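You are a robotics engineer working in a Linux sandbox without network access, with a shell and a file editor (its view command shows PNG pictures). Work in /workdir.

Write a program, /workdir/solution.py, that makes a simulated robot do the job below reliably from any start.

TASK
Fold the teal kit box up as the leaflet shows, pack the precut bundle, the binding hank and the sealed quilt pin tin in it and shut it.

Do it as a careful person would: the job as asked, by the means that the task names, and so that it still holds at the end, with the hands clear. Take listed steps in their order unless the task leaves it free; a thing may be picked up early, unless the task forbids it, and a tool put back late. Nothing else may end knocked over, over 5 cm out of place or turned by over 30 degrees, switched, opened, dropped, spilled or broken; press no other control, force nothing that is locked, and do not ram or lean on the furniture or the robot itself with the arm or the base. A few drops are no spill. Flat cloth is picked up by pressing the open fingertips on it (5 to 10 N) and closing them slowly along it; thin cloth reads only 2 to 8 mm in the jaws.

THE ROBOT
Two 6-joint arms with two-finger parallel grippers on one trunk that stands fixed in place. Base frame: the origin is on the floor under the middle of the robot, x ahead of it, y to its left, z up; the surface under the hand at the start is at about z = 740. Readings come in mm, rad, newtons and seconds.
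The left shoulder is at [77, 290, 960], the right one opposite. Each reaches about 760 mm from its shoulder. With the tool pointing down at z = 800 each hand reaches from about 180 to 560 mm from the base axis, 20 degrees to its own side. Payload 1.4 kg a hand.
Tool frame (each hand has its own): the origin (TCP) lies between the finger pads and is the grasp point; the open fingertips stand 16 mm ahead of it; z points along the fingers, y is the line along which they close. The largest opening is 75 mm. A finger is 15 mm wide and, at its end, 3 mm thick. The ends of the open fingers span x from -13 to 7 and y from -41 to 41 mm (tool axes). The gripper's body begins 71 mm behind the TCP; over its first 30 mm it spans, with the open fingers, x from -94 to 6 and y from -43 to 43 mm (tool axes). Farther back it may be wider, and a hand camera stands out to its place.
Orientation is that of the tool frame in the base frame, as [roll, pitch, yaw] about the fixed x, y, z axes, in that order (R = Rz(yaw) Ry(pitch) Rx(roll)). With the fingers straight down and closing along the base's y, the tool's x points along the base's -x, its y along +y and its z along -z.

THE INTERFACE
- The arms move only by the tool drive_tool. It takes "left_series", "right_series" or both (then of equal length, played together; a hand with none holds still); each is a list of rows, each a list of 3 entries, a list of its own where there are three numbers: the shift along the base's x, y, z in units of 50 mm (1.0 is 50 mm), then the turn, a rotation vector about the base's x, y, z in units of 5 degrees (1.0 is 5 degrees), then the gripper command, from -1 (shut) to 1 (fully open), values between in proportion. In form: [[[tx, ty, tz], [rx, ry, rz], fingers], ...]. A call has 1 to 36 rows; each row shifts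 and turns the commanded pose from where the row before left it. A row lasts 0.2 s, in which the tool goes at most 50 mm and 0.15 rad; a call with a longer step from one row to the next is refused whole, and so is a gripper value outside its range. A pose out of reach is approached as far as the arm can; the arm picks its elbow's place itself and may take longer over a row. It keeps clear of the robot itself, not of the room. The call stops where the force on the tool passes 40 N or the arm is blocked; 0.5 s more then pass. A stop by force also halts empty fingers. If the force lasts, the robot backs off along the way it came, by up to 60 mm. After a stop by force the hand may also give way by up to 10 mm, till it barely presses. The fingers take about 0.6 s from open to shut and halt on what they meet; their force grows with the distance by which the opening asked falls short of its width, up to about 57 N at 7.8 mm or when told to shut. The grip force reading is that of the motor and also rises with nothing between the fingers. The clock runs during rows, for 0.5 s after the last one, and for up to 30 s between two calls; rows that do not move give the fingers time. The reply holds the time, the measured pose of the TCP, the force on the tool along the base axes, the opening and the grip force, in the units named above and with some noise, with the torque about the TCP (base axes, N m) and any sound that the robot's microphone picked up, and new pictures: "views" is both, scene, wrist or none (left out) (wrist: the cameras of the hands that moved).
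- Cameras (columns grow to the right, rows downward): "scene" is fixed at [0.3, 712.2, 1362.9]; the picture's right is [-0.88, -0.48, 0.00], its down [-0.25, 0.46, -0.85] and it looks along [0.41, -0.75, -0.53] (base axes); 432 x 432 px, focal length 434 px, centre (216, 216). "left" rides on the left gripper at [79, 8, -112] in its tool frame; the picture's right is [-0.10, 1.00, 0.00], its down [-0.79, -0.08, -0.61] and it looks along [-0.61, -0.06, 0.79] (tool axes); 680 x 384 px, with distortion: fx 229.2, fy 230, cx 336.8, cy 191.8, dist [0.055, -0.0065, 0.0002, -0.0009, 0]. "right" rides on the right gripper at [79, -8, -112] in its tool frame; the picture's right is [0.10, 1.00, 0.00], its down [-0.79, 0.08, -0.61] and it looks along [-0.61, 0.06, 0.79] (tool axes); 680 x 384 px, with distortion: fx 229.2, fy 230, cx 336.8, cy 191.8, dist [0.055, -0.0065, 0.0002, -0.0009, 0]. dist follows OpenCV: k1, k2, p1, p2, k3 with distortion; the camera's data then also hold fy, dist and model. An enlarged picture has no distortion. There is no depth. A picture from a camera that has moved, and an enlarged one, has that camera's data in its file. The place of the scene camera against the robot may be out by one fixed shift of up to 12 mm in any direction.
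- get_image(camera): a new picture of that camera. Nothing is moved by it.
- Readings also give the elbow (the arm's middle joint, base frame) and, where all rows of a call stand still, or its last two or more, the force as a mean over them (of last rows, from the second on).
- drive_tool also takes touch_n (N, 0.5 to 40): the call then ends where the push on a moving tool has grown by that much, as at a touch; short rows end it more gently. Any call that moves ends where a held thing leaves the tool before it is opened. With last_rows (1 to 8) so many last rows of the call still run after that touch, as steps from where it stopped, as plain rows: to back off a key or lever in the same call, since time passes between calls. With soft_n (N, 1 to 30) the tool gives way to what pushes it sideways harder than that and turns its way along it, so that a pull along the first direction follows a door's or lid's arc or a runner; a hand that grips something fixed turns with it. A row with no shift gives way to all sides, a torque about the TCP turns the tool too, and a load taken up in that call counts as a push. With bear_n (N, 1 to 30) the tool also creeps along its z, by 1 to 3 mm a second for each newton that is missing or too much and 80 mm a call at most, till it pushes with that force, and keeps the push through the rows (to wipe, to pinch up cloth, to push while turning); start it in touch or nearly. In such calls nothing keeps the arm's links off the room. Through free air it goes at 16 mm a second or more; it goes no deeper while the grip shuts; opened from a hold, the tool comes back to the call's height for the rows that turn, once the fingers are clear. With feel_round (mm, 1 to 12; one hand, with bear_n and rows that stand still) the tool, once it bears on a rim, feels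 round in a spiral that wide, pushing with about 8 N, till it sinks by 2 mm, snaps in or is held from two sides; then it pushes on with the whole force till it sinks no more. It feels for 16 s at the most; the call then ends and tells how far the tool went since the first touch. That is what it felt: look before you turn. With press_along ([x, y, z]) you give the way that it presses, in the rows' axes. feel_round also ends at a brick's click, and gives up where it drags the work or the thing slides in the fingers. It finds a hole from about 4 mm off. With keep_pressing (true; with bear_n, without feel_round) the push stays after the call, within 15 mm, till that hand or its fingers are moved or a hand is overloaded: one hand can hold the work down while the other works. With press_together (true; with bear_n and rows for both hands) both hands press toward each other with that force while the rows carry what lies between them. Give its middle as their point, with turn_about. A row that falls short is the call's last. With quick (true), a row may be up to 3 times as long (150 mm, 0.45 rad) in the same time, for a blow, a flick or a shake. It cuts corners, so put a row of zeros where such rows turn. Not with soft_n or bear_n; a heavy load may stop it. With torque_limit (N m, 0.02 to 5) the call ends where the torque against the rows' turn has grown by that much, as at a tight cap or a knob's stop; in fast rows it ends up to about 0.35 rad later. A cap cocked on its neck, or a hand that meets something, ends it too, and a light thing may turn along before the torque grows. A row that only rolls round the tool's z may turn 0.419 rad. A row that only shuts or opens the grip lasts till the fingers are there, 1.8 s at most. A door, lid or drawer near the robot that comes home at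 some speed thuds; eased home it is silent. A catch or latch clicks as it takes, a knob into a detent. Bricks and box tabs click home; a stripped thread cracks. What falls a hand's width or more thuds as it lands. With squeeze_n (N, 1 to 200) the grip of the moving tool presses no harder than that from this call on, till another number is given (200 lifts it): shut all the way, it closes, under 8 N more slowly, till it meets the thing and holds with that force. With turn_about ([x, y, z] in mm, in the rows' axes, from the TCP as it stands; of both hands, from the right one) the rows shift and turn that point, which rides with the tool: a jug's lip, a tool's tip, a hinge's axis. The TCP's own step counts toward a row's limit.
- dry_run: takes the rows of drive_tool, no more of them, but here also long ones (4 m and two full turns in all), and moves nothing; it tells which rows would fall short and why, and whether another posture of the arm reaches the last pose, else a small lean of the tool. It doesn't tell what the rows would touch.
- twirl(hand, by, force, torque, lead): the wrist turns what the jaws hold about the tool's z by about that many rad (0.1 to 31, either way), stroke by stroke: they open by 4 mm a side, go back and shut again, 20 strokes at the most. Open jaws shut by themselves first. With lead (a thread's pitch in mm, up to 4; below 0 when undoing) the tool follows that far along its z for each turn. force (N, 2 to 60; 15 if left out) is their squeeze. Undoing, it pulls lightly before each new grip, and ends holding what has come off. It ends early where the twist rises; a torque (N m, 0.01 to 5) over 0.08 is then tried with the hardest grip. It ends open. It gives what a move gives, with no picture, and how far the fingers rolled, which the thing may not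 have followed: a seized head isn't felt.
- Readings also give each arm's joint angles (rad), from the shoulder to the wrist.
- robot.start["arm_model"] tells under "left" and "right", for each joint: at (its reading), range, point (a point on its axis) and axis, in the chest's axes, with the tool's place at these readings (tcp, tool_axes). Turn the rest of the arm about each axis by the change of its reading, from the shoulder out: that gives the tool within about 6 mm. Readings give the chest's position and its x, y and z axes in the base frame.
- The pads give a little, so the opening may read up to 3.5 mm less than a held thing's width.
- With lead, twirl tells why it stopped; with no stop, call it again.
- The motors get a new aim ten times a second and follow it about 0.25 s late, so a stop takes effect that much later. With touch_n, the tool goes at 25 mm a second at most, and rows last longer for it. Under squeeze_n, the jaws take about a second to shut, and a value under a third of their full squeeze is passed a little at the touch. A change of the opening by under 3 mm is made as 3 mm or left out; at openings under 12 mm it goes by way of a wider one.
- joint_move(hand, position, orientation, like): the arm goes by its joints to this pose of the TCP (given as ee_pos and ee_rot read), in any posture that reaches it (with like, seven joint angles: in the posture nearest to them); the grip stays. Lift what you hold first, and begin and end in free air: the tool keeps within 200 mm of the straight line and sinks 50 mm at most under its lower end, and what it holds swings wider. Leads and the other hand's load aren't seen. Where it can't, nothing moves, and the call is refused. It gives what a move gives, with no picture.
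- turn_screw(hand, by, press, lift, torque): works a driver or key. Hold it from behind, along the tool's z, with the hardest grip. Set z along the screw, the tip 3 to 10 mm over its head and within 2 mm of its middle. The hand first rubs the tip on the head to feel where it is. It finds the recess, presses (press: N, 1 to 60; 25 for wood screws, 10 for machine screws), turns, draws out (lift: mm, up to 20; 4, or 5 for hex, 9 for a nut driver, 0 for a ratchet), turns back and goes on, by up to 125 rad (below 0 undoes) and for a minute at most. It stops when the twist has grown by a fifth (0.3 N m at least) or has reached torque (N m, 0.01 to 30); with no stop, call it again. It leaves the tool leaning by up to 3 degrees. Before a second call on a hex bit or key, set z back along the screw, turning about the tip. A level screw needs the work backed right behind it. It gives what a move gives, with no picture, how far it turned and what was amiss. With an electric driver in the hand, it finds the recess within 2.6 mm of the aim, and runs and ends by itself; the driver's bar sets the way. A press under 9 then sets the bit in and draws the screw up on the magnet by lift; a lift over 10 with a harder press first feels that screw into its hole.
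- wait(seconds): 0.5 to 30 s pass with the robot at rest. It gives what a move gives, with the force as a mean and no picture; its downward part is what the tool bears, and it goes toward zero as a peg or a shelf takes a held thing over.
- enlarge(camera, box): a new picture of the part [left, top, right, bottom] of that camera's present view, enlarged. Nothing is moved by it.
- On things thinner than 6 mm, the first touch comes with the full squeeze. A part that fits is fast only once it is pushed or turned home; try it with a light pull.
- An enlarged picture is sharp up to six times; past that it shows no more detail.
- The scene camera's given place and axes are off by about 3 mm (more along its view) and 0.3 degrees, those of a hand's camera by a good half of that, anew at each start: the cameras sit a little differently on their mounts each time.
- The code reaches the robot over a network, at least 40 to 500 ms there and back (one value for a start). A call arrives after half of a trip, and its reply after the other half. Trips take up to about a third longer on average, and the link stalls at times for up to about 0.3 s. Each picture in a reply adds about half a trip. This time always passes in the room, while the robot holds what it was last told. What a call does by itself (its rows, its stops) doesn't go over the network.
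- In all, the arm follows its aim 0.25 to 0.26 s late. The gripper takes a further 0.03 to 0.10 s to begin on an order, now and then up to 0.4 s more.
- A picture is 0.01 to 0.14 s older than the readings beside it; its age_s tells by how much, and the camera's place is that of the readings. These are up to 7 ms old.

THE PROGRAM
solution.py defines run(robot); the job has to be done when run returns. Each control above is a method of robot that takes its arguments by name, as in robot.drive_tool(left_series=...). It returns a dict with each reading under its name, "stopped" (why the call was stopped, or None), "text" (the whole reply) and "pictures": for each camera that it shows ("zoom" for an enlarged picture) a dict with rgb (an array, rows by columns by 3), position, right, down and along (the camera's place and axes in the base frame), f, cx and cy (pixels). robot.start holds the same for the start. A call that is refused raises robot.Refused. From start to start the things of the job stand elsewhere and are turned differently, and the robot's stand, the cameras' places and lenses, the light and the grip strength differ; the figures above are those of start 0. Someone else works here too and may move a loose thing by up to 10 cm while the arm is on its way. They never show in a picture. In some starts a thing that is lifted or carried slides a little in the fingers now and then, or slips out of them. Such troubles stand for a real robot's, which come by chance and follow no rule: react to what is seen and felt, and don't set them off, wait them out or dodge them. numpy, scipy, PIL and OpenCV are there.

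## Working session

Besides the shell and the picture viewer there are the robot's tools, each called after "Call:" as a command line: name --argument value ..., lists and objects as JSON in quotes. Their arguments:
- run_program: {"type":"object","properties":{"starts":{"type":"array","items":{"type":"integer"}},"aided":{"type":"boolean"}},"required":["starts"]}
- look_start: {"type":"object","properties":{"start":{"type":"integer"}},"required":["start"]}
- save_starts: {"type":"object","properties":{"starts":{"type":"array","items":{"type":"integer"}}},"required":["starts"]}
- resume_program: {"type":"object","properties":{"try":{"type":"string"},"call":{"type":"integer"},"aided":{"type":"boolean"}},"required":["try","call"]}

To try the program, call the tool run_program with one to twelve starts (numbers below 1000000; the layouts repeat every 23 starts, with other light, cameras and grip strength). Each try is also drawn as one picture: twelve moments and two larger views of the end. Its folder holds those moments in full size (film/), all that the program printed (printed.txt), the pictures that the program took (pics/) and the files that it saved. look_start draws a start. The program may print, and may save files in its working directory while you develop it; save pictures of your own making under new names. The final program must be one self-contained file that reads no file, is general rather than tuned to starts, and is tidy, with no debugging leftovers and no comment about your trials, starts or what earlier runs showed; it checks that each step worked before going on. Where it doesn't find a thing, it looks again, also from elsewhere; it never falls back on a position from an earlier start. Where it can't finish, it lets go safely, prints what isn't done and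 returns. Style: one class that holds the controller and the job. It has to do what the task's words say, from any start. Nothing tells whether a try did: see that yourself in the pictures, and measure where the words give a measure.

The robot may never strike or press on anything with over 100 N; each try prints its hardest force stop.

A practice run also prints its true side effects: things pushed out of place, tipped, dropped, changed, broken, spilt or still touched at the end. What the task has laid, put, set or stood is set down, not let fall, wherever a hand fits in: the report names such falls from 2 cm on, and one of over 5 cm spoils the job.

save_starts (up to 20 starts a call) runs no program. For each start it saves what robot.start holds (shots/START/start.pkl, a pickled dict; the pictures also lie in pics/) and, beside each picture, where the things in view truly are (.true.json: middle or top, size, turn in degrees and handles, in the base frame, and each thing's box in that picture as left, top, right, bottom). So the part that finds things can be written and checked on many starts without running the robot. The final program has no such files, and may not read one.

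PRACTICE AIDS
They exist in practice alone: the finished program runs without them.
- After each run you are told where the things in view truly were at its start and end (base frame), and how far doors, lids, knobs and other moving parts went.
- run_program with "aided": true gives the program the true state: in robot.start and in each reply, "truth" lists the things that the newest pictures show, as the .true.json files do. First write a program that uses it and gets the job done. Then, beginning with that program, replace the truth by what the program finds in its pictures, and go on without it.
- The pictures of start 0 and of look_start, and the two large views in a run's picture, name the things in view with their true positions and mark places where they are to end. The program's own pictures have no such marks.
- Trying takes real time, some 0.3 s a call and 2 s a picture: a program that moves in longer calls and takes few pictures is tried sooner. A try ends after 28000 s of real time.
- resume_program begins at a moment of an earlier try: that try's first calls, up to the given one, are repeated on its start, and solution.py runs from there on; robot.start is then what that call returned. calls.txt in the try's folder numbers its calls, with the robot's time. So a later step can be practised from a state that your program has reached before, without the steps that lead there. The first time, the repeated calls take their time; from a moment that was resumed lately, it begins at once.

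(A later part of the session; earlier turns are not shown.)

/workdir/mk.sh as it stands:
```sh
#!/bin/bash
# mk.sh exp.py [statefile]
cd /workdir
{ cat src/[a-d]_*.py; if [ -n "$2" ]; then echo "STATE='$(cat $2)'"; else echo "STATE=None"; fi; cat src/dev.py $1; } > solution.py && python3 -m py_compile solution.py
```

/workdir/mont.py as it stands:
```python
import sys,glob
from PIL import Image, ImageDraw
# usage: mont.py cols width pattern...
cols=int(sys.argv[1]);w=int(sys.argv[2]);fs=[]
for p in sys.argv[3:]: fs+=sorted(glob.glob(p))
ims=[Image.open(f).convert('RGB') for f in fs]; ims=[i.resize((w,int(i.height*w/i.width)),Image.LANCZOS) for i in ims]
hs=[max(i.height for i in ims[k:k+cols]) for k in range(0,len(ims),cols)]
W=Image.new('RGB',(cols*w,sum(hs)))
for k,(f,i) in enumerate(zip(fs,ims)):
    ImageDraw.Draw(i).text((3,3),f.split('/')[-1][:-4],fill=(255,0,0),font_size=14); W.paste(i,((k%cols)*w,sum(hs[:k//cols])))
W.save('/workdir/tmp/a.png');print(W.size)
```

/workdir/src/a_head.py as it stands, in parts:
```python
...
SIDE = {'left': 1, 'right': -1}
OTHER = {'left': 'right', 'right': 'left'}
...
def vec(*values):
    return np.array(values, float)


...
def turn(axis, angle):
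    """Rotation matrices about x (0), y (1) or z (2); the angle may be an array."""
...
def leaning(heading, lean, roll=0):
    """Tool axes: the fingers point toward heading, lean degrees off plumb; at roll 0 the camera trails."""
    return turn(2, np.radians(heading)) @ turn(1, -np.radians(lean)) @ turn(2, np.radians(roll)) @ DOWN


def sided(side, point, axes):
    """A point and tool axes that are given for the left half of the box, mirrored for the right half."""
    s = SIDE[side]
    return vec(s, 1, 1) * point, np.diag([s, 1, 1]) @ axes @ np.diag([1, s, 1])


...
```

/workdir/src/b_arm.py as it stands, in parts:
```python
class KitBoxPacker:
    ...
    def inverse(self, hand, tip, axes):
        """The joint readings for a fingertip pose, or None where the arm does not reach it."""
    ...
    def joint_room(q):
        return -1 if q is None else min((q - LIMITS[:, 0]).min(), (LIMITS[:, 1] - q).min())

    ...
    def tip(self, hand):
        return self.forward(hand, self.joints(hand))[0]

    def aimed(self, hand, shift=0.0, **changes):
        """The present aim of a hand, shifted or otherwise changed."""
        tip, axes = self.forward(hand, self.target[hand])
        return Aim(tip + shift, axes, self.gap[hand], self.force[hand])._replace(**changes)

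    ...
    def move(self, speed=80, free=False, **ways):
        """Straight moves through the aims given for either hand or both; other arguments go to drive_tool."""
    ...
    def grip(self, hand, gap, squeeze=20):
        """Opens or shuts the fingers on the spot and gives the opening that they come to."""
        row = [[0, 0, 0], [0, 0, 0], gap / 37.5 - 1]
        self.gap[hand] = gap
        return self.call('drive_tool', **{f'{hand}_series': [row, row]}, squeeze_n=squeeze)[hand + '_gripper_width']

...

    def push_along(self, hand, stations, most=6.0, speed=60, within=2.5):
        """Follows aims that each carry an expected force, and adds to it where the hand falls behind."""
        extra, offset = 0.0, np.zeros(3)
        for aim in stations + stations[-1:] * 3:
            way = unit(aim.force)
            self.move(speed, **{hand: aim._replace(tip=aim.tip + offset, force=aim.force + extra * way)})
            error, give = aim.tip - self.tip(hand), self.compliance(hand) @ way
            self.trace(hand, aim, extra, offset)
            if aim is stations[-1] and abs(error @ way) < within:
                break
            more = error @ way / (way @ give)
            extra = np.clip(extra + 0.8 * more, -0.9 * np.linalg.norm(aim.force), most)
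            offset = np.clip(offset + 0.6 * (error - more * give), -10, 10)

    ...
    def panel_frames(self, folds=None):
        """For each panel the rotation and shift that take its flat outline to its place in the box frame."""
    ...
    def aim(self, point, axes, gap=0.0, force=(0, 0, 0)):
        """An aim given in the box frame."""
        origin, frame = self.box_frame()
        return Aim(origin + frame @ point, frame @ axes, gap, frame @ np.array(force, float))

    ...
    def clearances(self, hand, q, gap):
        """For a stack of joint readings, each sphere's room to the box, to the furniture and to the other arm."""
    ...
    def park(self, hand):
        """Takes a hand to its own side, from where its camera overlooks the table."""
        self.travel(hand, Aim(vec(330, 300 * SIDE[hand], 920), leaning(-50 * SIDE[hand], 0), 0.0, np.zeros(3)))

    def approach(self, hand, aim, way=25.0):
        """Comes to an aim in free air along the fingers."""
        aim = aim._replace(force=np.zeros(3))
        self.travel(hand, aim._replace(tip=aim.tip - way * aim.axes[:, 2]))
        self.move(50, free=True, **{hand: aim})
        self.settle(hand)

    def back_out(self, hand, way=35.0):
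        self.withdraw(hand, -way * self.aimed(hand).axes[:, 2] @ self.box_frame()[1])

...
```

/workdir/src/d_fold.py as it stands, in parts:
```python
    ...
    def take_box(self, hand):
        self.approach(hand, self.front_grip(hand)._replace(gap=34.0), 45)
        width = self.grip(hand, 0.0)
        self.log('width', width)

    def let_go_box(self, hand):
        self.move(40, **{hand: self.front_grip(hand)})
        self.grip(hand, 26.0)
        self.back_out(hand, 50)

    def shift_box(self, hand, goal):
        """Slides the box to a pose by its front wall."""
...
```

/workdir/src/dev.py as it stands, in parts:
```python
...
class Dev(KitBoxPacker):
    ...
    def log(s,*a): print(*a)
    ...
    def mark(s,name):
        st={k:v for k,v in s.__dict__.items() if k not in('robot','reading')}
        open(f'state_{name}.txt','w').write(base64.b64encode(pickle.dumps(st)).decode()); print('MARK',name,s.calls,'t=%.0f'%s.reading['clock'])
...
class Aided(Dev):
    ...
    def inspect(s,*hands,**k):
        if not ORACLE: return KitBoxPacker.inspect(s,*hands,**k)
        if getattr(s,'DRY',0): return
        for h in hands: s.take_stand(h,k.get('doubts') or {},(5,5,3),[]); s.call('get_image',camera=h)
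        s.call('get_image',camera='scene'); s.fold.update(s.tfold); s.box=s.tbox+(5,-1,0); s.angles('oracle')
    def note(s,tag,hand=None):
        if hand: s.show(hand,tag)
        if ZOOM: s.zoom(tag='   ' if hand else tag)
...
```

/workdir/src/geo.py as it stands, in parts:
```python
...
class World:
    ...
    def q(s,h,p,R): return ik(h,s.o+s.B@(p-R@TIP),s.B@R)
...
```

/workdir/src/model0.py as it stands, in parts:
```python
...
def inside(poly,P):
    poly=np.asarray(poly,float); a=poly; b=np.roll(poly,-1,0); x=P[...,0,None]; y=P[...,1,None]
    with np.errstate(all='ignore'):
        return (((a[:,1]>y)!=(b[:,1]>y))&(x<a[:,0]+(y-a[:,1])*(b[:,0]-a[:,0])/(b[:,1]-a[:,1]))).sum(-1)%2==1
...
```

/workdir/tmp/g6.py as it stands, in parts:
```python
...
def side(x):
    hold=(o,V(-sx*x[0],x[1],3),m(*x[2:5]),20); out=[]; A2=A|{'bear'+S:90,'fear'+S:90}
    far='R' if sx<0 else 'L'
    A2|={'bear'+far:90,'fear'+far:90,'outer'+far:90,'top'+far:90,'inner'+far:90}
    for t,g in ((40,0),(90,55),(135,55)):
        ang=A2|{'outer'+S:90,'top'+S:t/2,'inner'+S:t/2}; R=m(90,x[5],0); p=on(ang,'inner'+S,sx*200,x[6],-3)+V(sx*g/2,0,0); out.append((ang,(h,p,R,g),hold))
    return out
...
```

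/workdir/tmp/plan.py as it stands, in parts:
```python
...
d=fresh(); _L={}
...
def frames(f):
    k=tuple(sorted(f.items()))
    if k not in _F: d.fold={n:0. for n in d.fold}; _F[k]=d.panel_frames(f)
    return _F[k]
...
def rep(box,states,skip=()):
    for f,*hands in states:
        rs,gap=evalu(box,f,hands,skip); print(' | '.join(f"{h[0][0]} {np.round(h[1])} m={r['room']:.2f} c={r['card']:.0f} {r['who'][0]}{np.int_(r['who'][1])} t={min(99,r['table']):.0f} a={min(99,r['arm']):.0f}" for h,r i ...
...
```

Call:
resume_program --try "054_start19" --call 407 --aided true

```text
start 19: the program ran to its end; ended at 725 s after 47 calls; force stops 0; side effects: none; picture: runs/057_start19/film.png
truly, at the start (base frame, mm): teal kit box middle [463.0, -45.0, 741.0], turned -81.0 degrees; precut bundle middle [567.0, -341.0, 749.0], turned 65.0 degrees; teal kit box inside top [466.0, -44.0, 743.0], turned -81.0 degrees; binding hank middle [555.0, 411.0, 748.0], turned -178.0 degrees; sealed quilt pin tin middle [630.0, -224.0, 748.0], turned -167.0 degrees; teal kit box left front ear middle [357.0, 61.0, 741.0], turned to -0.0 degrees (shut 90.0, open 0.0); teal kit box left wall top middle [437.0, 113.0, 741.0], turned to 0.0 degrees (shut 90.0, open 0.0); teal kit box left inner wall middle [432.0, 144.0, 741.0], turned to 0.0 degrees (shut 90.0, open 0.0); teal kit box left outer wall middle [442.0, 81.0, 741.0], turned to -0.0 degrees (shut 90.0, open 0.0); teal kit box right front ear middle [396.0, -178.0, 741.0], turned to -0.0 degrees (shut 90.0, open 0.0); teal kit box front wall middle [376.0, -59.0, 741.0], turned to 0.0 degrees (shut 90.0, open 0.0); teal kit box left back ear middle [529.0, 88.0, 741.0], turned to 0.0 degrees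 (shut 90.0, open 0.0); teal kit box right outer wall middle [483.0, -171.0, 741.0], turned to -0.0 degrees (shut 90.0, open 0.0); teal kit box right wall top middle [488.0, -203.0, 741.0], turned to 0.0 degrees (shut 90.0, open 0.0); teal kit box right inner wall middle [493.0, -234.0, 741.0], turned to 0.0 degrees (shut 90.0, open 0.0); teal kit box back wall middle [550.0, -31.0, 741.0], turned to -0.0 degrees (shut 90.0, open 0.0)
truly, at the end (base frame, mm): teal kit box middle [457.0, -6.0, 741.0], turned -91.0 degrees; precut bundle middle [567.0, -341.0, 749.0], turned 65.0 degrees; binding hank middle [555.0, 411.0, 748.0], turned -178.0 degrees; sealed quilt pin tin middle [630.0, -224.0, 748.0], turned -167.0 degrees; teal kit box right wall top middle [456.0, -101.0, 800.0], turned to 88.2 degrees (shut 90.0, open 0.0); teal kit box right front ear middle [423.0, -101.0, 769.0], turned to 89.5 degrees (shut 90.0, open 0.0); teal kit box right inner wall middle [456.0, -97.0, 771.0], turned to 91.1 degrees (shut 90.0, open 0.0); teal kit box right outer wall middle [456.0, -105.0, 771.0], turned to 89.5 degrees (shut 90.0, open 0.0); teal kit box right back ear middle [489.0, -102.0, 770.0], turned to 89.5 degrees (shut 90.0, open 0.0); teal kit box front wall middle [398.0, -5.0, 770.0], turned to 90.6 degrees (shut 90.0, open 0.0); teal kit box right lid wing middle [521.0, -115.0, 858.0], turned to 0.0 degrees (shut 90.0, open 0.0); teal kit box back wall middle [516.0, -7.0, 771.0], turned to 89.2 degrees (shut 90.0, open 0.0); teal kit box lid middle [523.0, -7.0, 857.0], turned to -5.2 degrees (shut 90.0, open 0.0); teal kit box left wall top middle [458.0, 89.0, 800.0], turned to 80.0 degrees (shut 90.0, open 0.0); teal kit box tuck flap middle [531.0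, -7.0, 939.0], turned to 0.4 degrees (shut 90.0, open 0.0); teal kit box left inner wall middle [458.0, 85.0, 772.0], turned to 99.2 degrees (shut 90.0, open 0.0)
truly, parts that move: teal kit box left front ear turns from 90 (shut) to 0 (open) degrees: -0 at the start, -0 to 91 on the way, 89.5 at the end; teal kit box left wall top turns from 90 (shut) to 0 (open) degrees: 0 at the start, 0 to 96.4 on the way, 80 at the end; teal kit box left inner wall turns from 90 (shut) to 0 (open) degrees: 0 at the start, 0 to 109.9 on the way, 99.2 at the end; teal kit box left outer wall turns from 90 (shut) to 0 (open) degrees: -0 at the start, -0 to 90.5 on the way, 89.6 at the end; teal kit box right front ear turns from 90 (shut) to 0 (open) degrees: -0 at the start, -0 to 89.5 on the way, 89.5 at the end; teal kit box front wall turns from 90 (shut) to 0 (open) degrees: 0 at the start, 0 to 90.8 on the way, 90.6 at the end; teal kit box left back ear turns from 90 (shut) to 0 (open) degrees: 0 at the start, 0 to 90.5 on the way, 89.5 at the end; teal kit box right outer wall turns from 90 (shut) to 0 (open) degrees: -0 at the start, -0 to 90.4 on the way, 89.5 at the end
low l p=[-85.5  18.1  22.5] err=[2.  0.1 1.2] F=[ 0.5  0.  -0.5] w=30.1
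    [454.  -6. -91.]  front=91 back=86 lid=-5 lfe=91 lbe=90 lw=13 lo=90 lt=96 li=61 rfe=90? rbe=90 ro=90 rt=72 ri=107
MARK low 417 t=677
pinch l p=[-93.1  19.8  24.6] err=[-0.1  1.8  0.6] F=[0.  0.  2.5] w=8.8
    [455.  -7. -92.]  lfe=90 lt=71 li=110
width 8.8 8.8 27.5
MARK pinch 421 t=681
press [-4.2, 3.5, 11.9] l p=[-95.1  18.8  23.5] err=[-0.7  0.8  5.5] F=[ 0.   1.8 -6. ] w=8.8
    [455.  -6. -92.]  lt=72 li=109
press [-10.0, 2.0, 23.1] l p=[-95.5  18.   21.8] err=[-1.   0.   9.8] F=[  0.    3.6 -12. ] w=8.8
    [455.  -6. -92.]  
  >> ['heard: click, click']
  CLICK
press [-14.2, 3.8, 29.1] l p=[-97.4  15.7  15.5] err=[-2.9 -2.3  7.5] F=[ -0.    5.4 -18. ] w=9.1
    [455.  -6. -92.]  lt=80 li=100
press [-14.6, 3.2, 29.1] l p=[-96.6  17.9  15.7] err=[-2.1 -0.1  9.7] F=[  0.    7.2 -24. ] w=9.1
    [455.  -7. -92.]  back=87
end [456.  -7. -92.]  back=88 lo=90 li=99
oracle [456.  -6. -91.]  
MARK f 440 t=705
press [-0.6, 0.8, 8.5] r p=[96.7 12.9 13.9] err=[ 2.2 -5.1 -4.1] F=[-0.   1.8 -6. ] w=29.7
    [456.  -6. -91.]  rt=77 ri=102
  >> ['heard: click, click']
  CLICK
press [-5.8, -1.3, 20.1] r p=[95.7 12.9 12. ] err=[ 1.2 -5.1  0. ] F=[ -0.    3.6 -12. ] w=29.7
    [456.  -6. -91.]  back=89 rt=89 ri=91
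press [-8.3, -0.9, 27.3] r p=[97.  11.8  9.2] err=[ 2.5 -6.2  1.2] F=[ -0.    5.4 -18. ] w=29.7
    [456.  -6. -91.]  
press [-10.4, -2.2, 28.9] r p=[97.  10.9  7.2] err=[ 2.5 -7.1  1.2] F=[ -0.    7.2 -24. ] w=29.7
    [456.  -6. -91.]  
end [457.  -6. -91.]  rt=88
MARK g 454 t=725
```

```bash
cd /workdir
cat > tmp/p7.py <<'E'
exec(open('/workdir/tmp/plan.py').read())
F={'lid':-5,'left wing':0,'front':90,'back':90,'left front ear':90,'right front ear':90,'right back ear':90,'left back ear':90}
for s in SIDE: F|={f'{s} outer':90,f'{s} top':90,f'{s} inner':90}
for box in ((455,0,-90),(420,0,-90),(385,0,-90)):
  d.box=np.array(box,float); print(box)
  for lean in (45,50,55,60,65,70,75):
    out=[]
    for p in ((-70,64,110),(-125,112,112),(-110,65,112),(-20,64,150),(-20,112,215)):
        a=d.aim(vec(*p),leaning(0,lean)); q=d.inverse('left',a.tip,a.axes); out.append('%.2f'%d.joint_room(q)+('' if q is None else '/%d'%d.clearances('left',q[None],75)[0,1].min()))
    print('  ',lean,out,None if q is None else q.round(2).tolist())
E
python3 tmp/p7.py
```

```text
(455, 0, -90)
   45 ['0.58/55', '0.13/16', '0.60/55', '0.39/55', '-1.00'] None
   50 ['0.64/55', '0.18/16', '0.64/55', '0.48/55', '-1.00'] None
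   55 ['0.61/55', '0.22/16', '0.59/55', '0.57/55', '-1.00'] None
   60 ['0.52/55', '0.25/15', '0.50/55', '0.56/55', '-1.00'] None
   65 ['0.43/51', '0.28/15', '0.41/53', '0.48/55', '0.08/25'] [0.26, 0.97, 0.73, 0.94, 0.5, -1.01]
   70 ['0.35/38', '0.29/15', '0.32/40', '0.40/55', '0.25/27'] [0.24, 0.92, 0.9, 0.75, 0.42, -0.95]
   75 ['0.26/25', '0.23/15', '0.23/27', '0.32/55', '0.31/31'] [0.22, 0.87, 1.05, 0.53, 0.34, -0.85]
(420, 0, -90)
   45 ['0.79/55', '0.50/51', '0.75/55', '0.66/55', '-1.00'] None
   50 ['0.71/55', '0.54/51', '0.68/55', '0.74/55', '0.06/55'] [0.34, 0.9, 0.71, 1.15, 0.77, -1.06]
   55 ['0.62/55', '0.57/51', '0.59/55', '0.66/55', '0.22/55'] [0.32, 0.84, 0.87, 1.01, 0.68, -1.05]
   60 ['0.53/55', '0.49/50', '0.50/55', '0.57/55', '0.35/55'] [0.3, 0.79, 1.0, 0.88, 0.59, -1.02]
   65 ['0.44/51', '0.41/50', '0.41/53', '0.49/55', '0.47/55'] [0.28, 0.76, 1.12, 0.74, 0.51, -0.98]
   70 ['0.35/38', '0.32/40', '0.32/40', '0.41/55', '0.40/55'] [0.26, 0.73, 1.23, 0.57, 0.43, -0.92]
   75 ['0.27/25', '0.23/27', '0.23/27', '0.34/55', '0.32/55'] [0.24, 0.71, 1.34, 0.36, 0.35, -0.81]
(385, 0, -90)
   45 ['0.80/55', '0.68/55', '0.78/55', '0.84/55', '0.32/55'] [0.4, 0.73, 0.97, 1.07, 0.86, -1.04]
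   50 ['0.71/55', '0.68/55', '0.69/55', '0.76/55', '0.44/55'] [0.37, 0.69, 1.09, 0.96, 0.77, -1.03]
   55 ['0.62/55', '0.59/55', '0.60/55', '0.67/55', '0.54/55'] [0.34, 0.65, 1.19, 0.85, 0.69, -1.01]
   60 ['0.54/55', '0.50/55', '0.50/55', '0.59/55', '0.57/55'] [0.32, 0.62, 1.29, 0.73, 0.61, -0.99]
   65 ['0.45/51', '0.41/53', '0.41/53', '0.51/55', '0.49/55'] [0.3, 0.6, 1.38, 0.6, 0.52, -0.95]
   70 ['0.36/38', '0.32/40', '0.32/40', '0.43/55', '0.41/55'] [0.28, 0.58, 1.48, 0.44, 0.44, -0.88]
   75 ['0.27/25', '0.23/27', '0.23/27', '0.35/55', '0.33/55'] [0.26, 0.57, 1.58, 0.23, 0.37, -0.78]
```

```bash
cd /workdir && python3 - <<'E'
s=open('src/b_arm.py').read()
s=s.replace('''    def push_along(self, hand, stations, most=6.0, speed=60, within=2.5):
        """Follows aims that each carry an expected force, and adds to it where the hand falls behind."""''','''    def push_along(self, hand, stations, most=6.0, speed=60, within=2.5, braced=False):
        """Follows aims that each carry an expected force, and adds to it where the hand falls behind.

        If braced, the other hand pushes back by as much.
        """''')
s=s.replace('''            self.move(speed, **{hand: aim._replace(tip=aim.tip + offset, force=aim.force + extra * way)})
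''','''            push = aim.force + extra * way
            brace = {OTHER[hand]: self.aimed(OTHER[hand], force=push * (-0.8, -0.8, 0))} if braced else {}
            self.move(speed, **{hand: aim._replace(tip=aim.tip + offset, force=push)}, **brace)
''')
open('src/b_arm.py','w').write(s)
E
cat > src/d_shut.py <<'E'
    # ---------------------------------------------------------------- shutting the box

    def at_lid(self, side, x, up, ahead, lean, gap, force=(0, 0, 0)):
        """An aim that straddles the lid from one side, given by the front finger's place as for the left side."""
        axes, shift = self.panel_frames()['lid']
        point, tool = sided(side, vec(x, 117.2 + up, 1.5 + ahead - gap / 2), leaning(0, lean))
        return self.aim(axes @ point + shift, axes @ turn(0, -np.pi / 2) @ tool, gap, axes @ (vec(SIDE[side], 1, 1) * force))

    def take_lid(self, side):
        self.approach(side, self.at_lid(side, -72, 55, 27, 68, 50), 75)
        self.move(40, squeeze_n=35, **{side: self.at_lid(side, -72, 55, 0, 68, 0)})
        self.log('width', self.grip(side, 0.0, 35))

    def let_go_lid(self, side, gap=40):
        self.move(**{side: self.aimed(side, self.tip(side) - self.aimed(side).tip, force=np.zeros(3))})
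        self.grip(side, gap)
        self.back_out(side, 75)

    def crimp(self, side, way, pinch):
        """Sweeps a flap over with the front finger and then pinches it flat against the lid."""
        self.approach(side, way[0], 30)
        self.push_along(side, way[1:], most=3, within=4, braced=True)
        self.note('swept', side)
        self.move(30, squeeze_n=20, **{side: pinch, OTHER[side]: self.aimed(OTHER[side], force=np.zeros(3))})
        self.log('width', self.grip(side, 0.0, 20))
        self.note('flat', side)

    def fold_tuck(self, side):
        rows = ((152, -16, 66, 14, 0, 0.1), (152, 2, 66, 26, 0, 3), (148, 15, 64, 38, -1.3, 2.5), (137, 29, 61, 52, -3, 1.8),
                (121, 36, 58, 62, -4.5, 0), (104, 35, 56, 62, -5, -2.2), (94, 30, 55, 52, -4.5, -4))
        self.crimp(side, [self.at_lid(side, 0, up, ahead, lean, gap, (0, *force)) for up, ahead, lean, gap, *force in rows],
                   self.at_lid(side, 0, 94, 1.5, 55, 0, (0, -1, 0)))

    def fold_wing(self, side):
        rows = ((-118, -16, 14, 0, 0.1), (-118, 2, 26, 0, 2.2), (-116, 14, 38, 0.8, 1.5), (-106, 27, 52, 2, 1.2),
                (-90, 35, 62, 3, 0), (-75, 36, 62, 3.2, -1.5), (-64, 31, 54, 3, -2.3))
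        self.crimp(side, [self.at_lid(side, x, 50, ahead, 68, gap, (fx, 0, fz)) for x, ahead, gap, fx, fz in rows],
                   self.at_lid(side, -64, 50, 1.5, 68, 0, (0.8, 0, 0)))
E
cat > src/e1.py <<'E'
def run(robot):
    global TRACE; TRACE=False
    d=Aided(robot); d.fold.update(d.tfold)
    d.take_box('right'); d.shift_box('right',vec(425,0,-90)); d.let_go_box('right'); d.park('right'); d.inspect('left',doubts={'lid':5}); d.mark('h')
    d.take_lid('left'); d.note('held','left')
    d.fold_tuck('right'); d.mark('tuck')
    d.move(40,right=d.at_lid('right',0,94,40,55,62)); d.move(60,right=d.at_lid('right',0,130,40,58,62)); d.back_out('right',60); d.fold['tuck']=100; d.note('free'); d.mark('t2')
    d.fold_wing('right'); d.let_go_lid('left',50); d.mark('w1')
    d.fold_wing('left'); d.mark('w2')
    for h in SIDE:
        d.move(40,**{h:d.at_lid(h,-64,50,40,68,62)}); d.back_out(h,65)
    d.fold.update({'left wing':90,'right wing':90}); d.note('free'); d.park('right'); d.inspect('left',doubts={'lid':5,'tuck':10}); d.mark('i')
E
./mk.sh src/e1.py runs/057_start19/state_g.txt && python3 dry.py -v | tail -70
```

```text
    approach 487 left 8 [-72.  64. 115.] room 0.34 [ -4.  55. 290.]
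    take_lid 1064 left 7 [-72.  66. 114.] room 0.35 [ -4.  55. 291.]
width 74.9
    approach 486 right 18 [ 27. 100. 221.] room 0.15 [ 4. 35. 97.]
    approach 487 right 3 [ -0.  99. 208.] room 0.22 [ 1. 37. 71.]
    push_along 341 right 2 [ -0.  87. 210.] room 0.33 [-9. 47. 71.]
    push_along 341 left 2 [-72.  66. 114.] room 0.35 [-12.  55.  71.]
    push_along 341 right 2 [ -0.  79. 206.] room 0.40 [ 5. 55. 72.]
    push_along 341 left 2 [-72.  66. 114.] room 0.35 [-12.  55.  72.]
    push_along 341 right 2 [ -0.  71. 196.] room 0.42 [ 4. 55. 73.]
    push_along 341 left 2 [-72.  66. 114.] room 0.35 [-12.  55.  73.]
    push_along 341 right 2 [ -0.  67. 181.] room 0.44 [-6. 55. 70.]
    push_along 341 left 2 [-72.  66. 114.] room 0.35 [-12.  55.  70.]
    push_along 341 right 2 [  0.  67. 164.] room 0.45 [-19.  55.  64.]
    push_along 341 left 2 [-72.  66. 114.] room 0.35 [-12.  55.  64.]
    push_along 341 right 2 [  0.  66. 154.] room 0.46 [-20.  55.  60.]
    push_along 341 left 2 [-72.  65. 114.] room 0.35 [-12.  55.  59.]
    crimp 1077 right 7 [ -0.  68. 153.] room 0.45 [-22.  55.  58.]
    crimp 1077 left 7 [-72.  65. 114.] room 0.35 [-12.  55.  56.]
width 74.9
mark tuck
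    run 1164 right 8 [ -0.  61. 154.] room 0.46 [-21.  55.  59.]
    run 1164 right 4 [ -0.  64. 190.] room 0.44 [-15.  55.  63.]
    withdraw 497 right 5 [ 51.  68. 222.] room 0.32 [ 4. 55. 71.]
mark t2
    approach 486 right 22 [146.  89. 118.] room 0.23 [ 13.  40. 151.]
    approach 487 right 3 [118.  88. 107.] room 0.31 [  1.  40. 166.]
    push_along 341 right 2 [118.  76. 108.] room 0.33 [ -9.  47. 165.]
    push_along 341 left 2 [-72.  65. 114.] room 0.35 [-12.  55. 165.]
    push_along 341 right 2 [116.  70. 109.] room 0.33 [  5.  55. 164.]
    push_along 341 left 2 [-72.  65. 114.] room 0.35 [-12.  55. 164.]
    push_along 341 right 2 [106.  64. 110.] room 0.34 [ 18.  55. 155.]
    push_along 341 left 2 [-72.  65. 114.] room 0.35 [-12.  55. 155.]
    push_along 341 right 2 [ 90.  61. 110.] room 0.34 [  8.  55. 140.]
    push_along 341 left 2 [-72.  65. 114.] room 0.35 [-12.  55. 140.]
    push_along 341 right 2 [ 75.  60. 110.] room 0.35 [ -4.  55. 125.]
    push_along 341 left 2 [-72.  65. 114.] room 0.35 [-12.  55. 125.]
    push_along 341 right 2 [ 64.  61. 110.] room 0.35 [-15.  55. 114.]
    push_along 341 left 2 [-72.  65. 114.] room 0.35 [-12.  55. 113.]
    crimp 1077 right 7 [ 64.  64. 110.] room 0.36 [-15.  55. 113.]
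    crimp 1077 left 7 [-72.  65. 114.] room 0.35 [-12.  55. 111.]
width 74.9
    let_go_lid 1068 left 1 [-72.  65. 114.] room 0.35 [-12.  55. 111.]
    withdraw 497 left 6 [-141.   68.  142.] room 0.33 [ -4.  55. 113.]
mark w1
    approach 486 left 7 [-146.   89.  118.] room 0.28 [ 22.  43. 186.]
    approach 487 left 3 [-118.   88.  107.] room 0.34 [ 10.  44. 158.]
    push_along 341 left 2 [-118.   76.  108.] room 0.34 [ -7.  51. 157.]
    push_along 341 right 2 [ 64.  64. 110.] room 0.36 [-15.  55. 157.]
    push_along 341 left 2 [-116.   70.  109.] room 0.34 [ -5.  55. 156.]
    push_along 341 right 2 [ 64.  64. 110.] room 0.36 [-15.  55. 156.]
    push_along 341 left 2 [-106.   64.  110.] room 0.34 [  8.  55. 147.]
    push_along 341 right 2 [ 64.  64. 110.] room 0.36 [-15.  55. 147.]
    push_along 341 left 2 [-90.  61. 110.] room 0.34 [  9.  55. 132.]
    push_along 341 right 2 [ 64.  63. 110.] room 0.36 [-15.  55. 132.]
    push_along 341 left 2 [-75.  60. 110.] room 0.35 [ -3.  55. 117.]
    push_along 341 right 2 [ 64.  63. 110.] room 0.36 [-15.  55. 117.]
    push_along 341 left 2 [-64.  61. 110.] room 0.36 [-12.  55. 106.]
    push_along 341 right 2 [ 64.  63. 110.] room 0.36 [-15.  55. 106.]
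    crimp 1077 left 7 [-64.  64. 110.] room 0.36 [-12.  55. 105.]
    crimp 1077 right 7 [ 64.  63. 110.] room 0.36 [-15.  55. 103.]
width 74.9
mark w2
    run 1168 left 8 [-64.  56. 110.] room 0.36 [-14.  55. 105.]
    withdraw 497 left 6 [-124.   59.  135.] room 0.34 [-14.  55. 105.]
    run 1168 right 8 [ 64.  56. 110.] room 0.36 [-15.  55. 165.]
    withdraw 497 right 6 [124.  59. 135.] room 0.33 [-12.  55. 165.]
    park 481 right 13 [300. -95. 180.] room 0.29 [ 45.  55. 235.]
mark i
dry ok
```

Call:
resume_program --try "057_start19" --call 454 --aided true

```text
start 19: the program ran to its end; ended at 856 s after 83 calls; force stops 0; side effects: none; picture: runs/058_start19/film.png
truly, at the start (base frame, mm): teal kit box middle [463.0, -45.0, 741.0], turned -81.0 degrees; precut bundle middle [567.0, -341.0, 749.0], turned 65.0 degrees; teal kit box inside top [466.0, -44.0, 743.0], turned -81.0 degrees; binding hank middle [555.0, 411.0, 748.0], turned -178.0 degrees; sealed quilt pin tin middle [630.0, -224.0, 748.0], turned -167.0 degrees; teal kit box left front ear middle [357.0, 61.0, 741.0], turned to -0.0 degrees (shut 90.0, open 0.0); teal kit box left wall top middle [437.0, 113.0, 741.0], turned to 0.0 degrees (shut 90.0, open 0.0); teal kit box left inner wall middle [432.0, 144.0, 741.0], turned to 0.0 degrees (shut 90.0, open 0.0); teal kit box left outer wall middle [442.0, 81.0, 741.0], turned to -0.0 degrees (shut 90.0, open 0.0); teal kit box right front ear middle [396.0, -178.0, 741.0], turned to -0.0 degrees (shut 90.0, open 0.0); teal kit box front wall middle [376.0, -59.0, 741.0], turned to 0.0 degrees (shut 90.0, open 0.0); teal kit box left back ear middle [529.0, 88.0, 741.0], turned to 0.0 degrees (shut 90.0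, open 0.0); teal kit box right outer wall middle [483.0, -171.0, 741.0], turned to -0.0 degrees (shut 90.0, open 0.0); teal kit box right wall top middle [488.0, -203.0, 741.0], turned to 0.0 degrees (shut 90.0, open 0.0); teal kit box right inner wall middle [493.0, -234.0, 741.0], turned to 0.0 degrees (shut 90.0, open 0.0); teal kit box back wall middle [550.0, -31.0, 741.0], turned to -0.0 degrees (shut 90.0, open 0.0)
truly, at the end (base frame, mm): teal kit box middle [369.0, -1.0, 741.0], turned -95.0 degrees; precut bundle middle [567.0, -341.0, 749.0], turned 65.0 degrees; teal kit box inside top [373.0, -2.0, 743.0], turned -95.0 degrees; binding hank middle [555.0, 411.0, 748.0], turned -178.0 degrees; sealed quilt pin tin middle [630.0, -224.0, 748.0], turned -167.0 degrees; teal kit box tuck flap middle [426.0, -6.0, 939.0], turned to 18.7 degrees (shut 90.0, open 0.0); teal kit box left lid wing middle [435.0, 101.0, 858.0], turned to 13.0 degrees (shut 90.0, open 0.0); teal kit box lid middle [430.0, -7.0, 857.0], turned to -3.1 degrees (shut 90.0, open 0.0); teal kit box left wall top middle [377.0, 93.0, 800.0], turned to 80.0 degrees (shut 90.0, open 0.0); teal kit box right lid wing middle [420.0, -115.0, 858.0], turned to 1.5 degrees (shut 90.0, open 0.0); teal kit box left inner wall middle [377.0, 90.0, 772.0], turned to 99.1 degrees (shut 90.0, open 0.0); teal kit box left outer wall middle [378.0, 97.0, 771.0], turned to 89.6 degrees (shut 90.0, open 0.0); teal kit box left front ear middle [345.0, 96.0, 769.0], turned to 89.5 degrees (shut 90.0, open 0.0); teal kit box right wall top middle [361.0, -96.0, 800.0], turned to 88.0 degrees (shut 90.0, open 0.0); teal kit box back wall middle [428.0, -7.0, 771.0], turned to 90.5 degrees (shut 90.0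, open 0.0); teal kit box right outer wall middle [361.0, -100.0, 771.0], turned to 89.5 degrees (shut 90.0, open 0.0)
truly, parts that move: teal kit box left front ear turns from 90 (shut) to 0 (open) degrees: -0 at the start, -0 to 91 on the way, 89.5 at the end; teal kit box left wall top turns from 90 (shut) to 0 (open) degrees: 0 at the start, 0 to 96.4 on the way, 80 at the end; teal kit box left inner wall turns from 90 (shut) to 0 (open) degrees: 0 at the start, 0 to 109.9 on the way, 99.1 at the end; teal kit box left outer wall turns from 90 (shut) to 0 (open) degrees: -0 at the start, -0 to 90.5 on the way, 89.6 at the end; teal kit box right front ear turns from 90 (shut) to 0 (open) degrees: -0 at the start, -0 to -0 on the way, -0 at the end; teal kit box front wall turns from 90 (shut) to 0 (open) degrees: 0 at the start, 0 to 90.8 on the way, 90.5 at the end; teal kit box left back ear turns from 90 (shut) to 0 (open) degrees: 0 at the start, 0 to 90.5 on the way, 89.5 at the end; teal kit box right outer wall turns from 90 (shut) to 0 (open) degrees: -0 at the start, -0 to 90.4 on the way, 89.5 at the end
width 2.8
oracle [422.   2. -91.]  front=90 back=89 lid=-5 lfe=90 lbe=90? lw=13 lo=90 lt=80 li=99 rfe=90? rbe=90? ro=90? rt=88 ri=91?
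MARK h 467 t=751
width 2.4
held l p=[-72.5  66.4 115.4] err=[-0.5  1.1  1. ] F=[0. 0. 0.] w=2.4
    [422.   3. -92.]  lw=4
resync right [  8.2  36.  -23.2  41.9 -20.1  -4.8]
swept r p=[  4.2  81.1 135.9] err=[ 4.8 25.7 -7.7] F=[-0.   0.4 -0.5] w=51.8
    [ 392.    8. -102.] 1 back=91 lid=-7 tuck=19 lw=14
width 0.0
flat r p=[  5.5  74.7 144.9] err=[ 5.5  6.9 -8.4] F=[-0.  -0.1 -1. ] w=0.0
    [410.   9. -99.] 1 lid=-5 lw=11
MARK tuck 492 t=790
free [422.   4. -95.] 1 tuck=20 lw=7
MARK t2 496 t=796
resync right [ 11.3 -19.2  10.7 -48.9 -28.4  21.5]
swept r p=[ 66.   68.5 111.9] err=[ 3.3 17.6  7.2] F=[-1.3  1.  -0.1] w=54.2
    [ 395.   15. -103.] 1 lid=-6 tuck=19 lw=16 rw=4
width 0.0
flat r p=[ 63.7  66.6 109. ] err=[-0.3  3.3 -0.6] F=[-0.8 -0.   0. ] w=0.0
    [414.  10. -99.] 1 lid=-5 lw=12 rw=10
MARK w1 514 t=822
swept l p=[-62.7  63.1 109.7] err=[1.1 3.8 1.9] F=[ 0.5  0.4 -0. ] w=53.2
    [382.  -2. -90.]  lid=-3 lw=13 rw=1
width 7.3
flat l p=[-60.3  61.6 111.3] err=[ 3.7 -1.7  1.7] F=[ 0.8 -0.   0. ] w=7.3
    [382.  -2. -91.]  
MARK w2 528 t=839
free [369.  -1. -95.]  
oracle [369.  -1. -95.]  
MARK i 537 t=855
```

```bash
cd /workdir && ls runs/058_start19/*.png | tr '\n' ' '; python3 mont.py 3 520 $(ls runs/058_start19/p*zoom.png | head -6)
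```

```text
runs/058_start19/film.png runs/058_start19/p101_left.png runs/058_start19/p102_scene.png runs/058_start19/p103_zoom.png runs/058_start19/p104_zoom.png runs/058_start19/p105_zoom.png runs/058_start19/p106_zoom.png runs/058_start19/p107_zoom.png runs/058_start19/p108_zoom.png runs/058_start19/p109_zoom.png runs/058_start19/p110_zoom.png runs/058_start19/p111_zoom.png runs/058_start19/p112_left.png runs/058_start19/p113_scene.png (1560, 1040)
```

View /workdir/tmp/a.png

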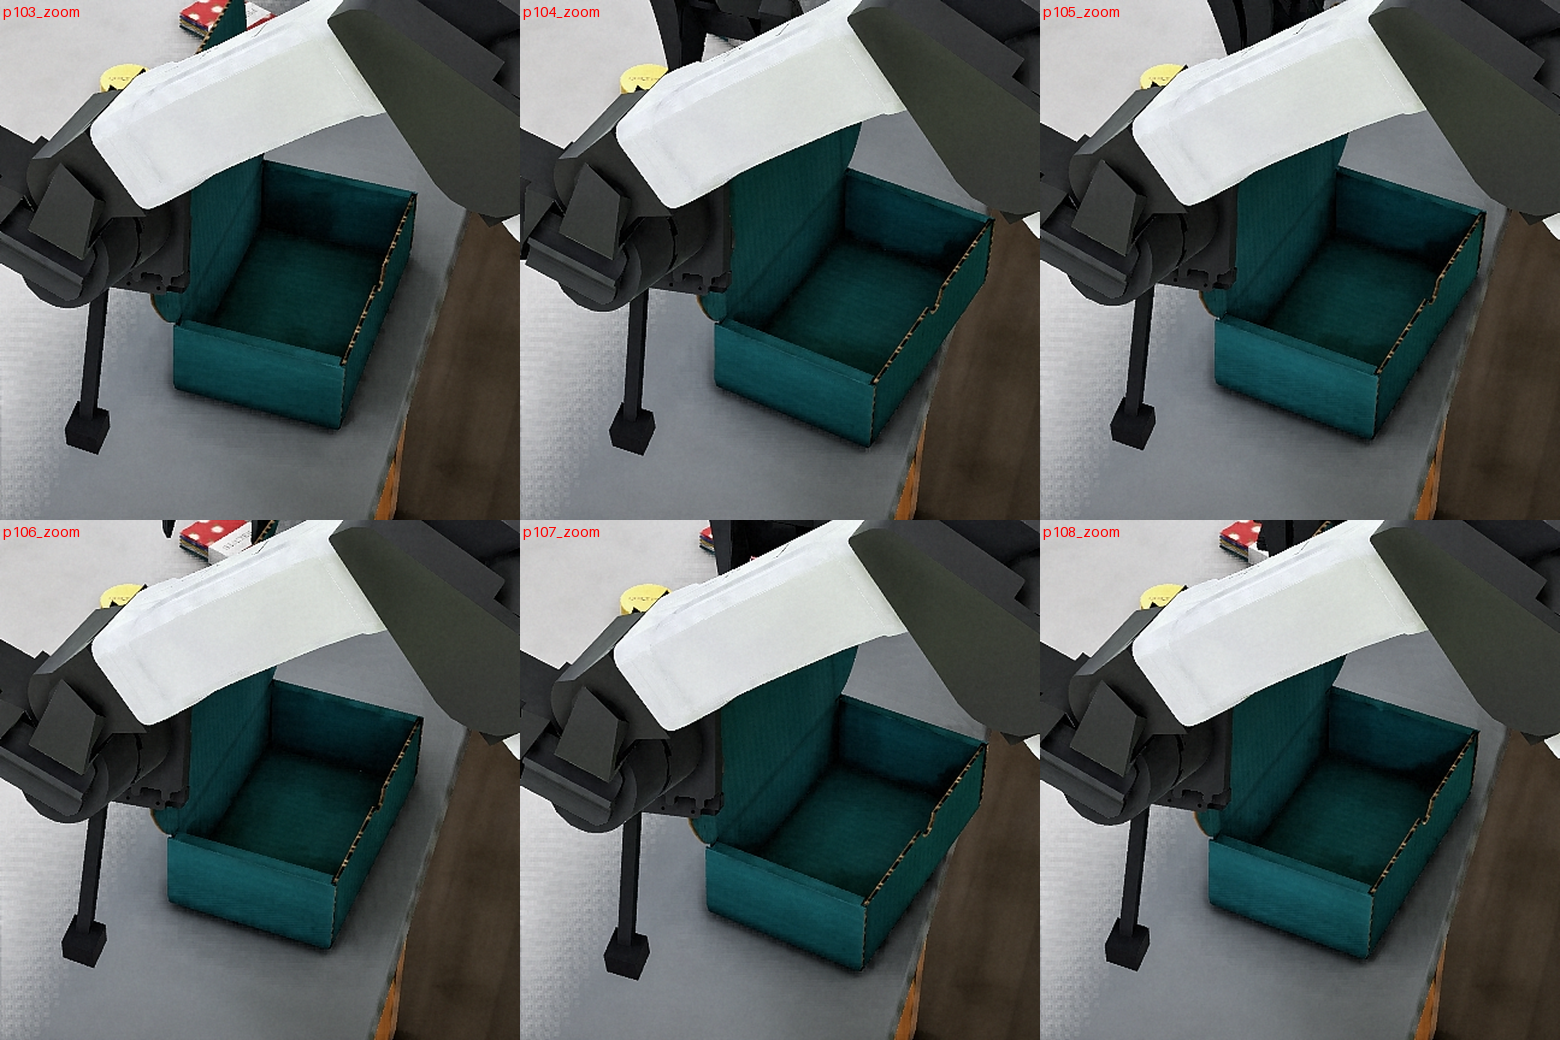

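```bash
cd /workdir
cat > tmp/p8.py <<'E'
exec(open('/workdir/tmp/plan.py').read())
F={'lid':-5,'left wing':0,'front':90,'back':90,'left front ear':90,'right front ear':90,'right back ear':90,'left back ear':90}
for s in SIDE: F|={f'{s} outer':90,f'{s} top':90,f'{s} inner':90}
H=('right',*sided('right',vec(-45,-59,33.5),leaning(0,44)),3)
for box in ((425,0,-90),(450,0,-90)):
 for lean in (55,65,75):
  print(box,lean)
  for tau in (0,45,90,120,150):
    f=F|{'tuck':tau}; R,t=frames(f)['tuck']; p=R@vec(-55,231.7+26,1.5)+t; A=R@turn(0,-np.pi/2)@leaning(0,lean)
    d.box=np.array(box,float); a=d.aim(p,A); q=d.inverse('left',a.tip,a.axes); print(tau,None if q is None else q.round(2).tolist(),end=' ')
    rep(box,[(f,('left',p,A,3),H)],skip=('tuck','front'))
E
python3 tmp/p8.py
```

```text
(425, 0, -90) 55
0 [0.26, 0.71, 1.14, 1.01, 0.64, -1.12] l [-55.  71. 200.] m=0.49 c=56 lid[  6   2 -61] t=99 a=63 | r [ 45. -59.  34.] m=0.87 c=9 right top[  6 -16 -53] t=48 a=42 gap=128
45 [0.35, 0.21, 2.17, -0.19, 0.88, -1.22] l [-55.  52. 194.] m=0.84 c=55 lid[  6  -2 -61] t=99 a=63 | r [ 45. -59.  34.] m=0.87 c=9 right top[  6 -16 -53] t=48 a=17 gap=112
90 None l [-55.  43. 176.] m=-1.00 c=55 left wing[  6 -20 -58] t=99 a=99 | r [ 45. -59.  34.] m=0.87 c=9 right top[  6 -16 -53] t=48 a=23 
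120 None l [-55.  45. 163.] m=-1.00 c=7 left top[ -87  -43 -104] t=62 a=99 | r [ 45. -59.  34.] m=0.87 c=9 right top[  6 -16 -53] t=48 a=40 
150 None l [-55.  54. 152.] m=-1.00 c=-18 left inner[ -87  -43 -104] t=-1 a=99 | r [ 45. -59.  34.] m=0.87 c=9 right top[  6 -16 -53] t=48 a=47 
(425, 0, -90) 65
0 [0.22, 0.66, 1.32, 0.8, 0.47, -1.07] l [-55.  71. 200.] m=0.43 c=47 lid[  6   2 -61] t=99 a=63 | r [ 45. -59.  34.] m=0.87 c=9 right top[  6 -16 -53] t=48 a=42 gap=128
45 [0.28, 0.27, 2.18, -0.32, 0.65, -1.21] l [-55.  52. 194.] m=0.62 c=45 lid[  6  -2 -61] t=99 a=63 | r [ 45. -59.  34.] m=0.87 c=9 right top[  6 -16 -53] t=48 a=17 gap=113
90 None l [-55.  43. 176.] m=-1.00 c=45 left wing[  6 -20 -58] t=99 a=99 | r [ 45. -59.  34.] m=0.87 c=9 right top[  6 -16 -53] t=48 a=23 
120 None l [-55.  45. 163.] m=-1.00 c=7 left top[-100  -43  -95] t=65 a=99 | r [ 45. -59.  34.] m=0.87 c=9 right top[  6 -16 -53] t=48 a=40 
150 None l [-55.  54. 152.] m=-1.00 c=-15 left outer[-100  -43  -95] t=15 a=99 | r [ 45. -59.  34.] m=0.87 c=9 right top[  6 -16 -53] t=48 a=47 
(425, 0, -90) 75
0 [0.18, 0.63, 1.51, 0.48, 0.3, -0.93] l [-55.  71. 200.] m=0.27 c=36 lid[  6   2 -61] t=99 a=63 | r [ 45. -59.  34.] m=0.87 c=9 right top[  6 -16 -53] t=48 a=42 gap=128
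45 [0.22, 0.37, 2.17, -0.48, 0.44, -1.16] l [-55.  52. 194.] m=0.40 c=36 lid[  6   2 -61] t=99 a=63 | r [ 45. -59.  34.] m=0.87 c=9 right top[  6 -16 -53] t=48 a=17 gap=114
90 [0.25, 0.66, 2.43, -1.47, 0.51, -1.53] l [-55.  43. 176.] m=0.06 c=35 left wing[  6 -20 -58] t=99 a=63 | r [ 45. -59.  34.] m=0.87 c=9 right top[  6 -16 -53] t=48 a=23 gap=106
120 None l [-55.  45. 163.] m=-1.00 c=14 left wing[  3 -43 -74] t=70 a=99 | r [ 45. -59.  34.] m=0.87 c=9 right top[  6 -16 -53] t=48 a=40 
150 None l [-55.  54. 152.] m=-1.00 c=-31 left outer[-103    2  -72] t=25 a=99 | r [ 45. -59.  34.] m=0.87 c=9 right top[  6 -16 -53] t=48 a=47 
(450, 0, -90) 55
0 [0.25, 0.85, 0.9, 1.13, 0.63, -1.14] l [-55.  71. 200.] m=0.25 c=56 lid[  6   2 -61] t=99 a=61 | r [ 45. -59.  34.] m=0.86 c=9 right top[  6 -16 -53] t=48 a=41 gap=128
45 [0.33, 0.29, 2.06, -0.16, 0.86, -1.23] l [-55.  52. 194.] m=0.82 c=55 lid[  6  -2 -61] t=99 a=63 | r [ 45. -59.  34.] m=0.86 c=9 right top[  6 -16 -53] t=48 a=16 gap=112
90 [0.39, 0.62, 2.48, -1.47, 1.0, -1.53] l [-55.  43. 176.] m=0.06 c=55 left wing[  6 -20 -58] t=99 a=63 | r [ 45. -59.  34.] m=0.86 c=9 right top[  6 -16 -53] t=48 a=22 gap=72
120 None l [-55.  45. 163.] m=-1.00 c=7 left top[ -87  -43 -104] t=62 a=99 | r [ 45. -59.  34.] m=0.86 c=9 right top[  6 -16 -53] t=48 a=39 
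150 None l [-55.  54. 152.] m=-1.00 c=-18 left inner[ -87  -43 -104] t=-1 a=99 | r [ 45. -59.  34.] m=0.86 c=9 right top[  6 -16 -53] t=48 a=45 
(450, 0, -90) 65
0 [0.21, 0.78, 1.12, 0.9, 0.46, -1.1] l [-55.  71. 200.] m=0.43 c=47 lid[  6   2 -61] t=99 a=63 | r [ 45. -59.  34.] m=0.86 c=9 right top[  6 -16 -53] t=48 a=41 gap=128
45 [0.26, 0.35, 2.07, -0.27, 0.64, -1.23] l [-55.  52. 194.] m=0.60 c=45 lid[  6  -2 -61] t=99 a=63 | r [ 45. -59.  34.] m=0.86 c=9 right top[  6 -16 -53] t=48 a=16 gap=113
90 [0.3, 0.65, 2.42, -1.44, 0.74, -1.53] l [-55.  43. 176.] m=0.09 c=45 left wing[  6 -20 -58] t=99 a=63 | r [ 45. -59.  34.] m=0.86 c=9 right top[  6 -16 -53] t=48 a=22 gap=91
120 None l [-55.  45. 163.] m=-1.00 c=7 left top[-100  -43  -95] t=65 a=99 | r [ 45. -59.  34.] m=0.86 c=9 right top[  6 -16 -53] t=48 a=39 
150 None l [-55.  54. 152.] m=-1.00 c=-15 left outer[-100  -43  -95] t=15 a=99 | r [ 45. -59.  34.] m=0.86 c=9 right top[  6 -16 -53] t=48 a=45 
(450, 0, -90) 75
0 [0.17, 0.73, 1.33, 0.58, 0.3, -0.96] l [-55.  71. 200.] m=0.26 c=36 lid[  6   2 -61] t=99 a=63 | r [ 45. -59.  34.] m=0.86 c=9 right top[  6 -16 -53] t=48 a=41 gap=128
45 [0.21, 0.44, 2.06, -0.43, 0.42, -1.18] l [-55.  52. 194.] m=0.39 c=36 lid[  6   2 -61] t=99 a=63 | r [ 45. -59.  34.] m=0.86 c=9 right top[  6 -16 -53] t=48 a=16 gap=114
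90 [0.23, 0.69, 2.32, -1.4, 0.49, -1.53] l [-55.  43. 176.] m=0.14 c=35 left wing[  6 -20 -58] t=99 a=63 | r [ 45. -59.  34.] m=0.86 c=9 right top[  6 -16 -53] t=48 a=22 gap=106
120 None l [-55.  45. 163.] m=-1.00 c=14 left wing[  3 -43 -74] t=70 a=99 | r [ 45. -59.  34.] m=0.86 c=9 right top[  6 -16 -53] t=48 a=39 
150 None l [-55.  54. 152.] m=-1.00 c=-31 left outer[-103    2  -72] t=25 a=99 | r [ 45. -59.  34.] m=0.86 c=9 right top[  6 -16 -53] t=48 a=45 
```

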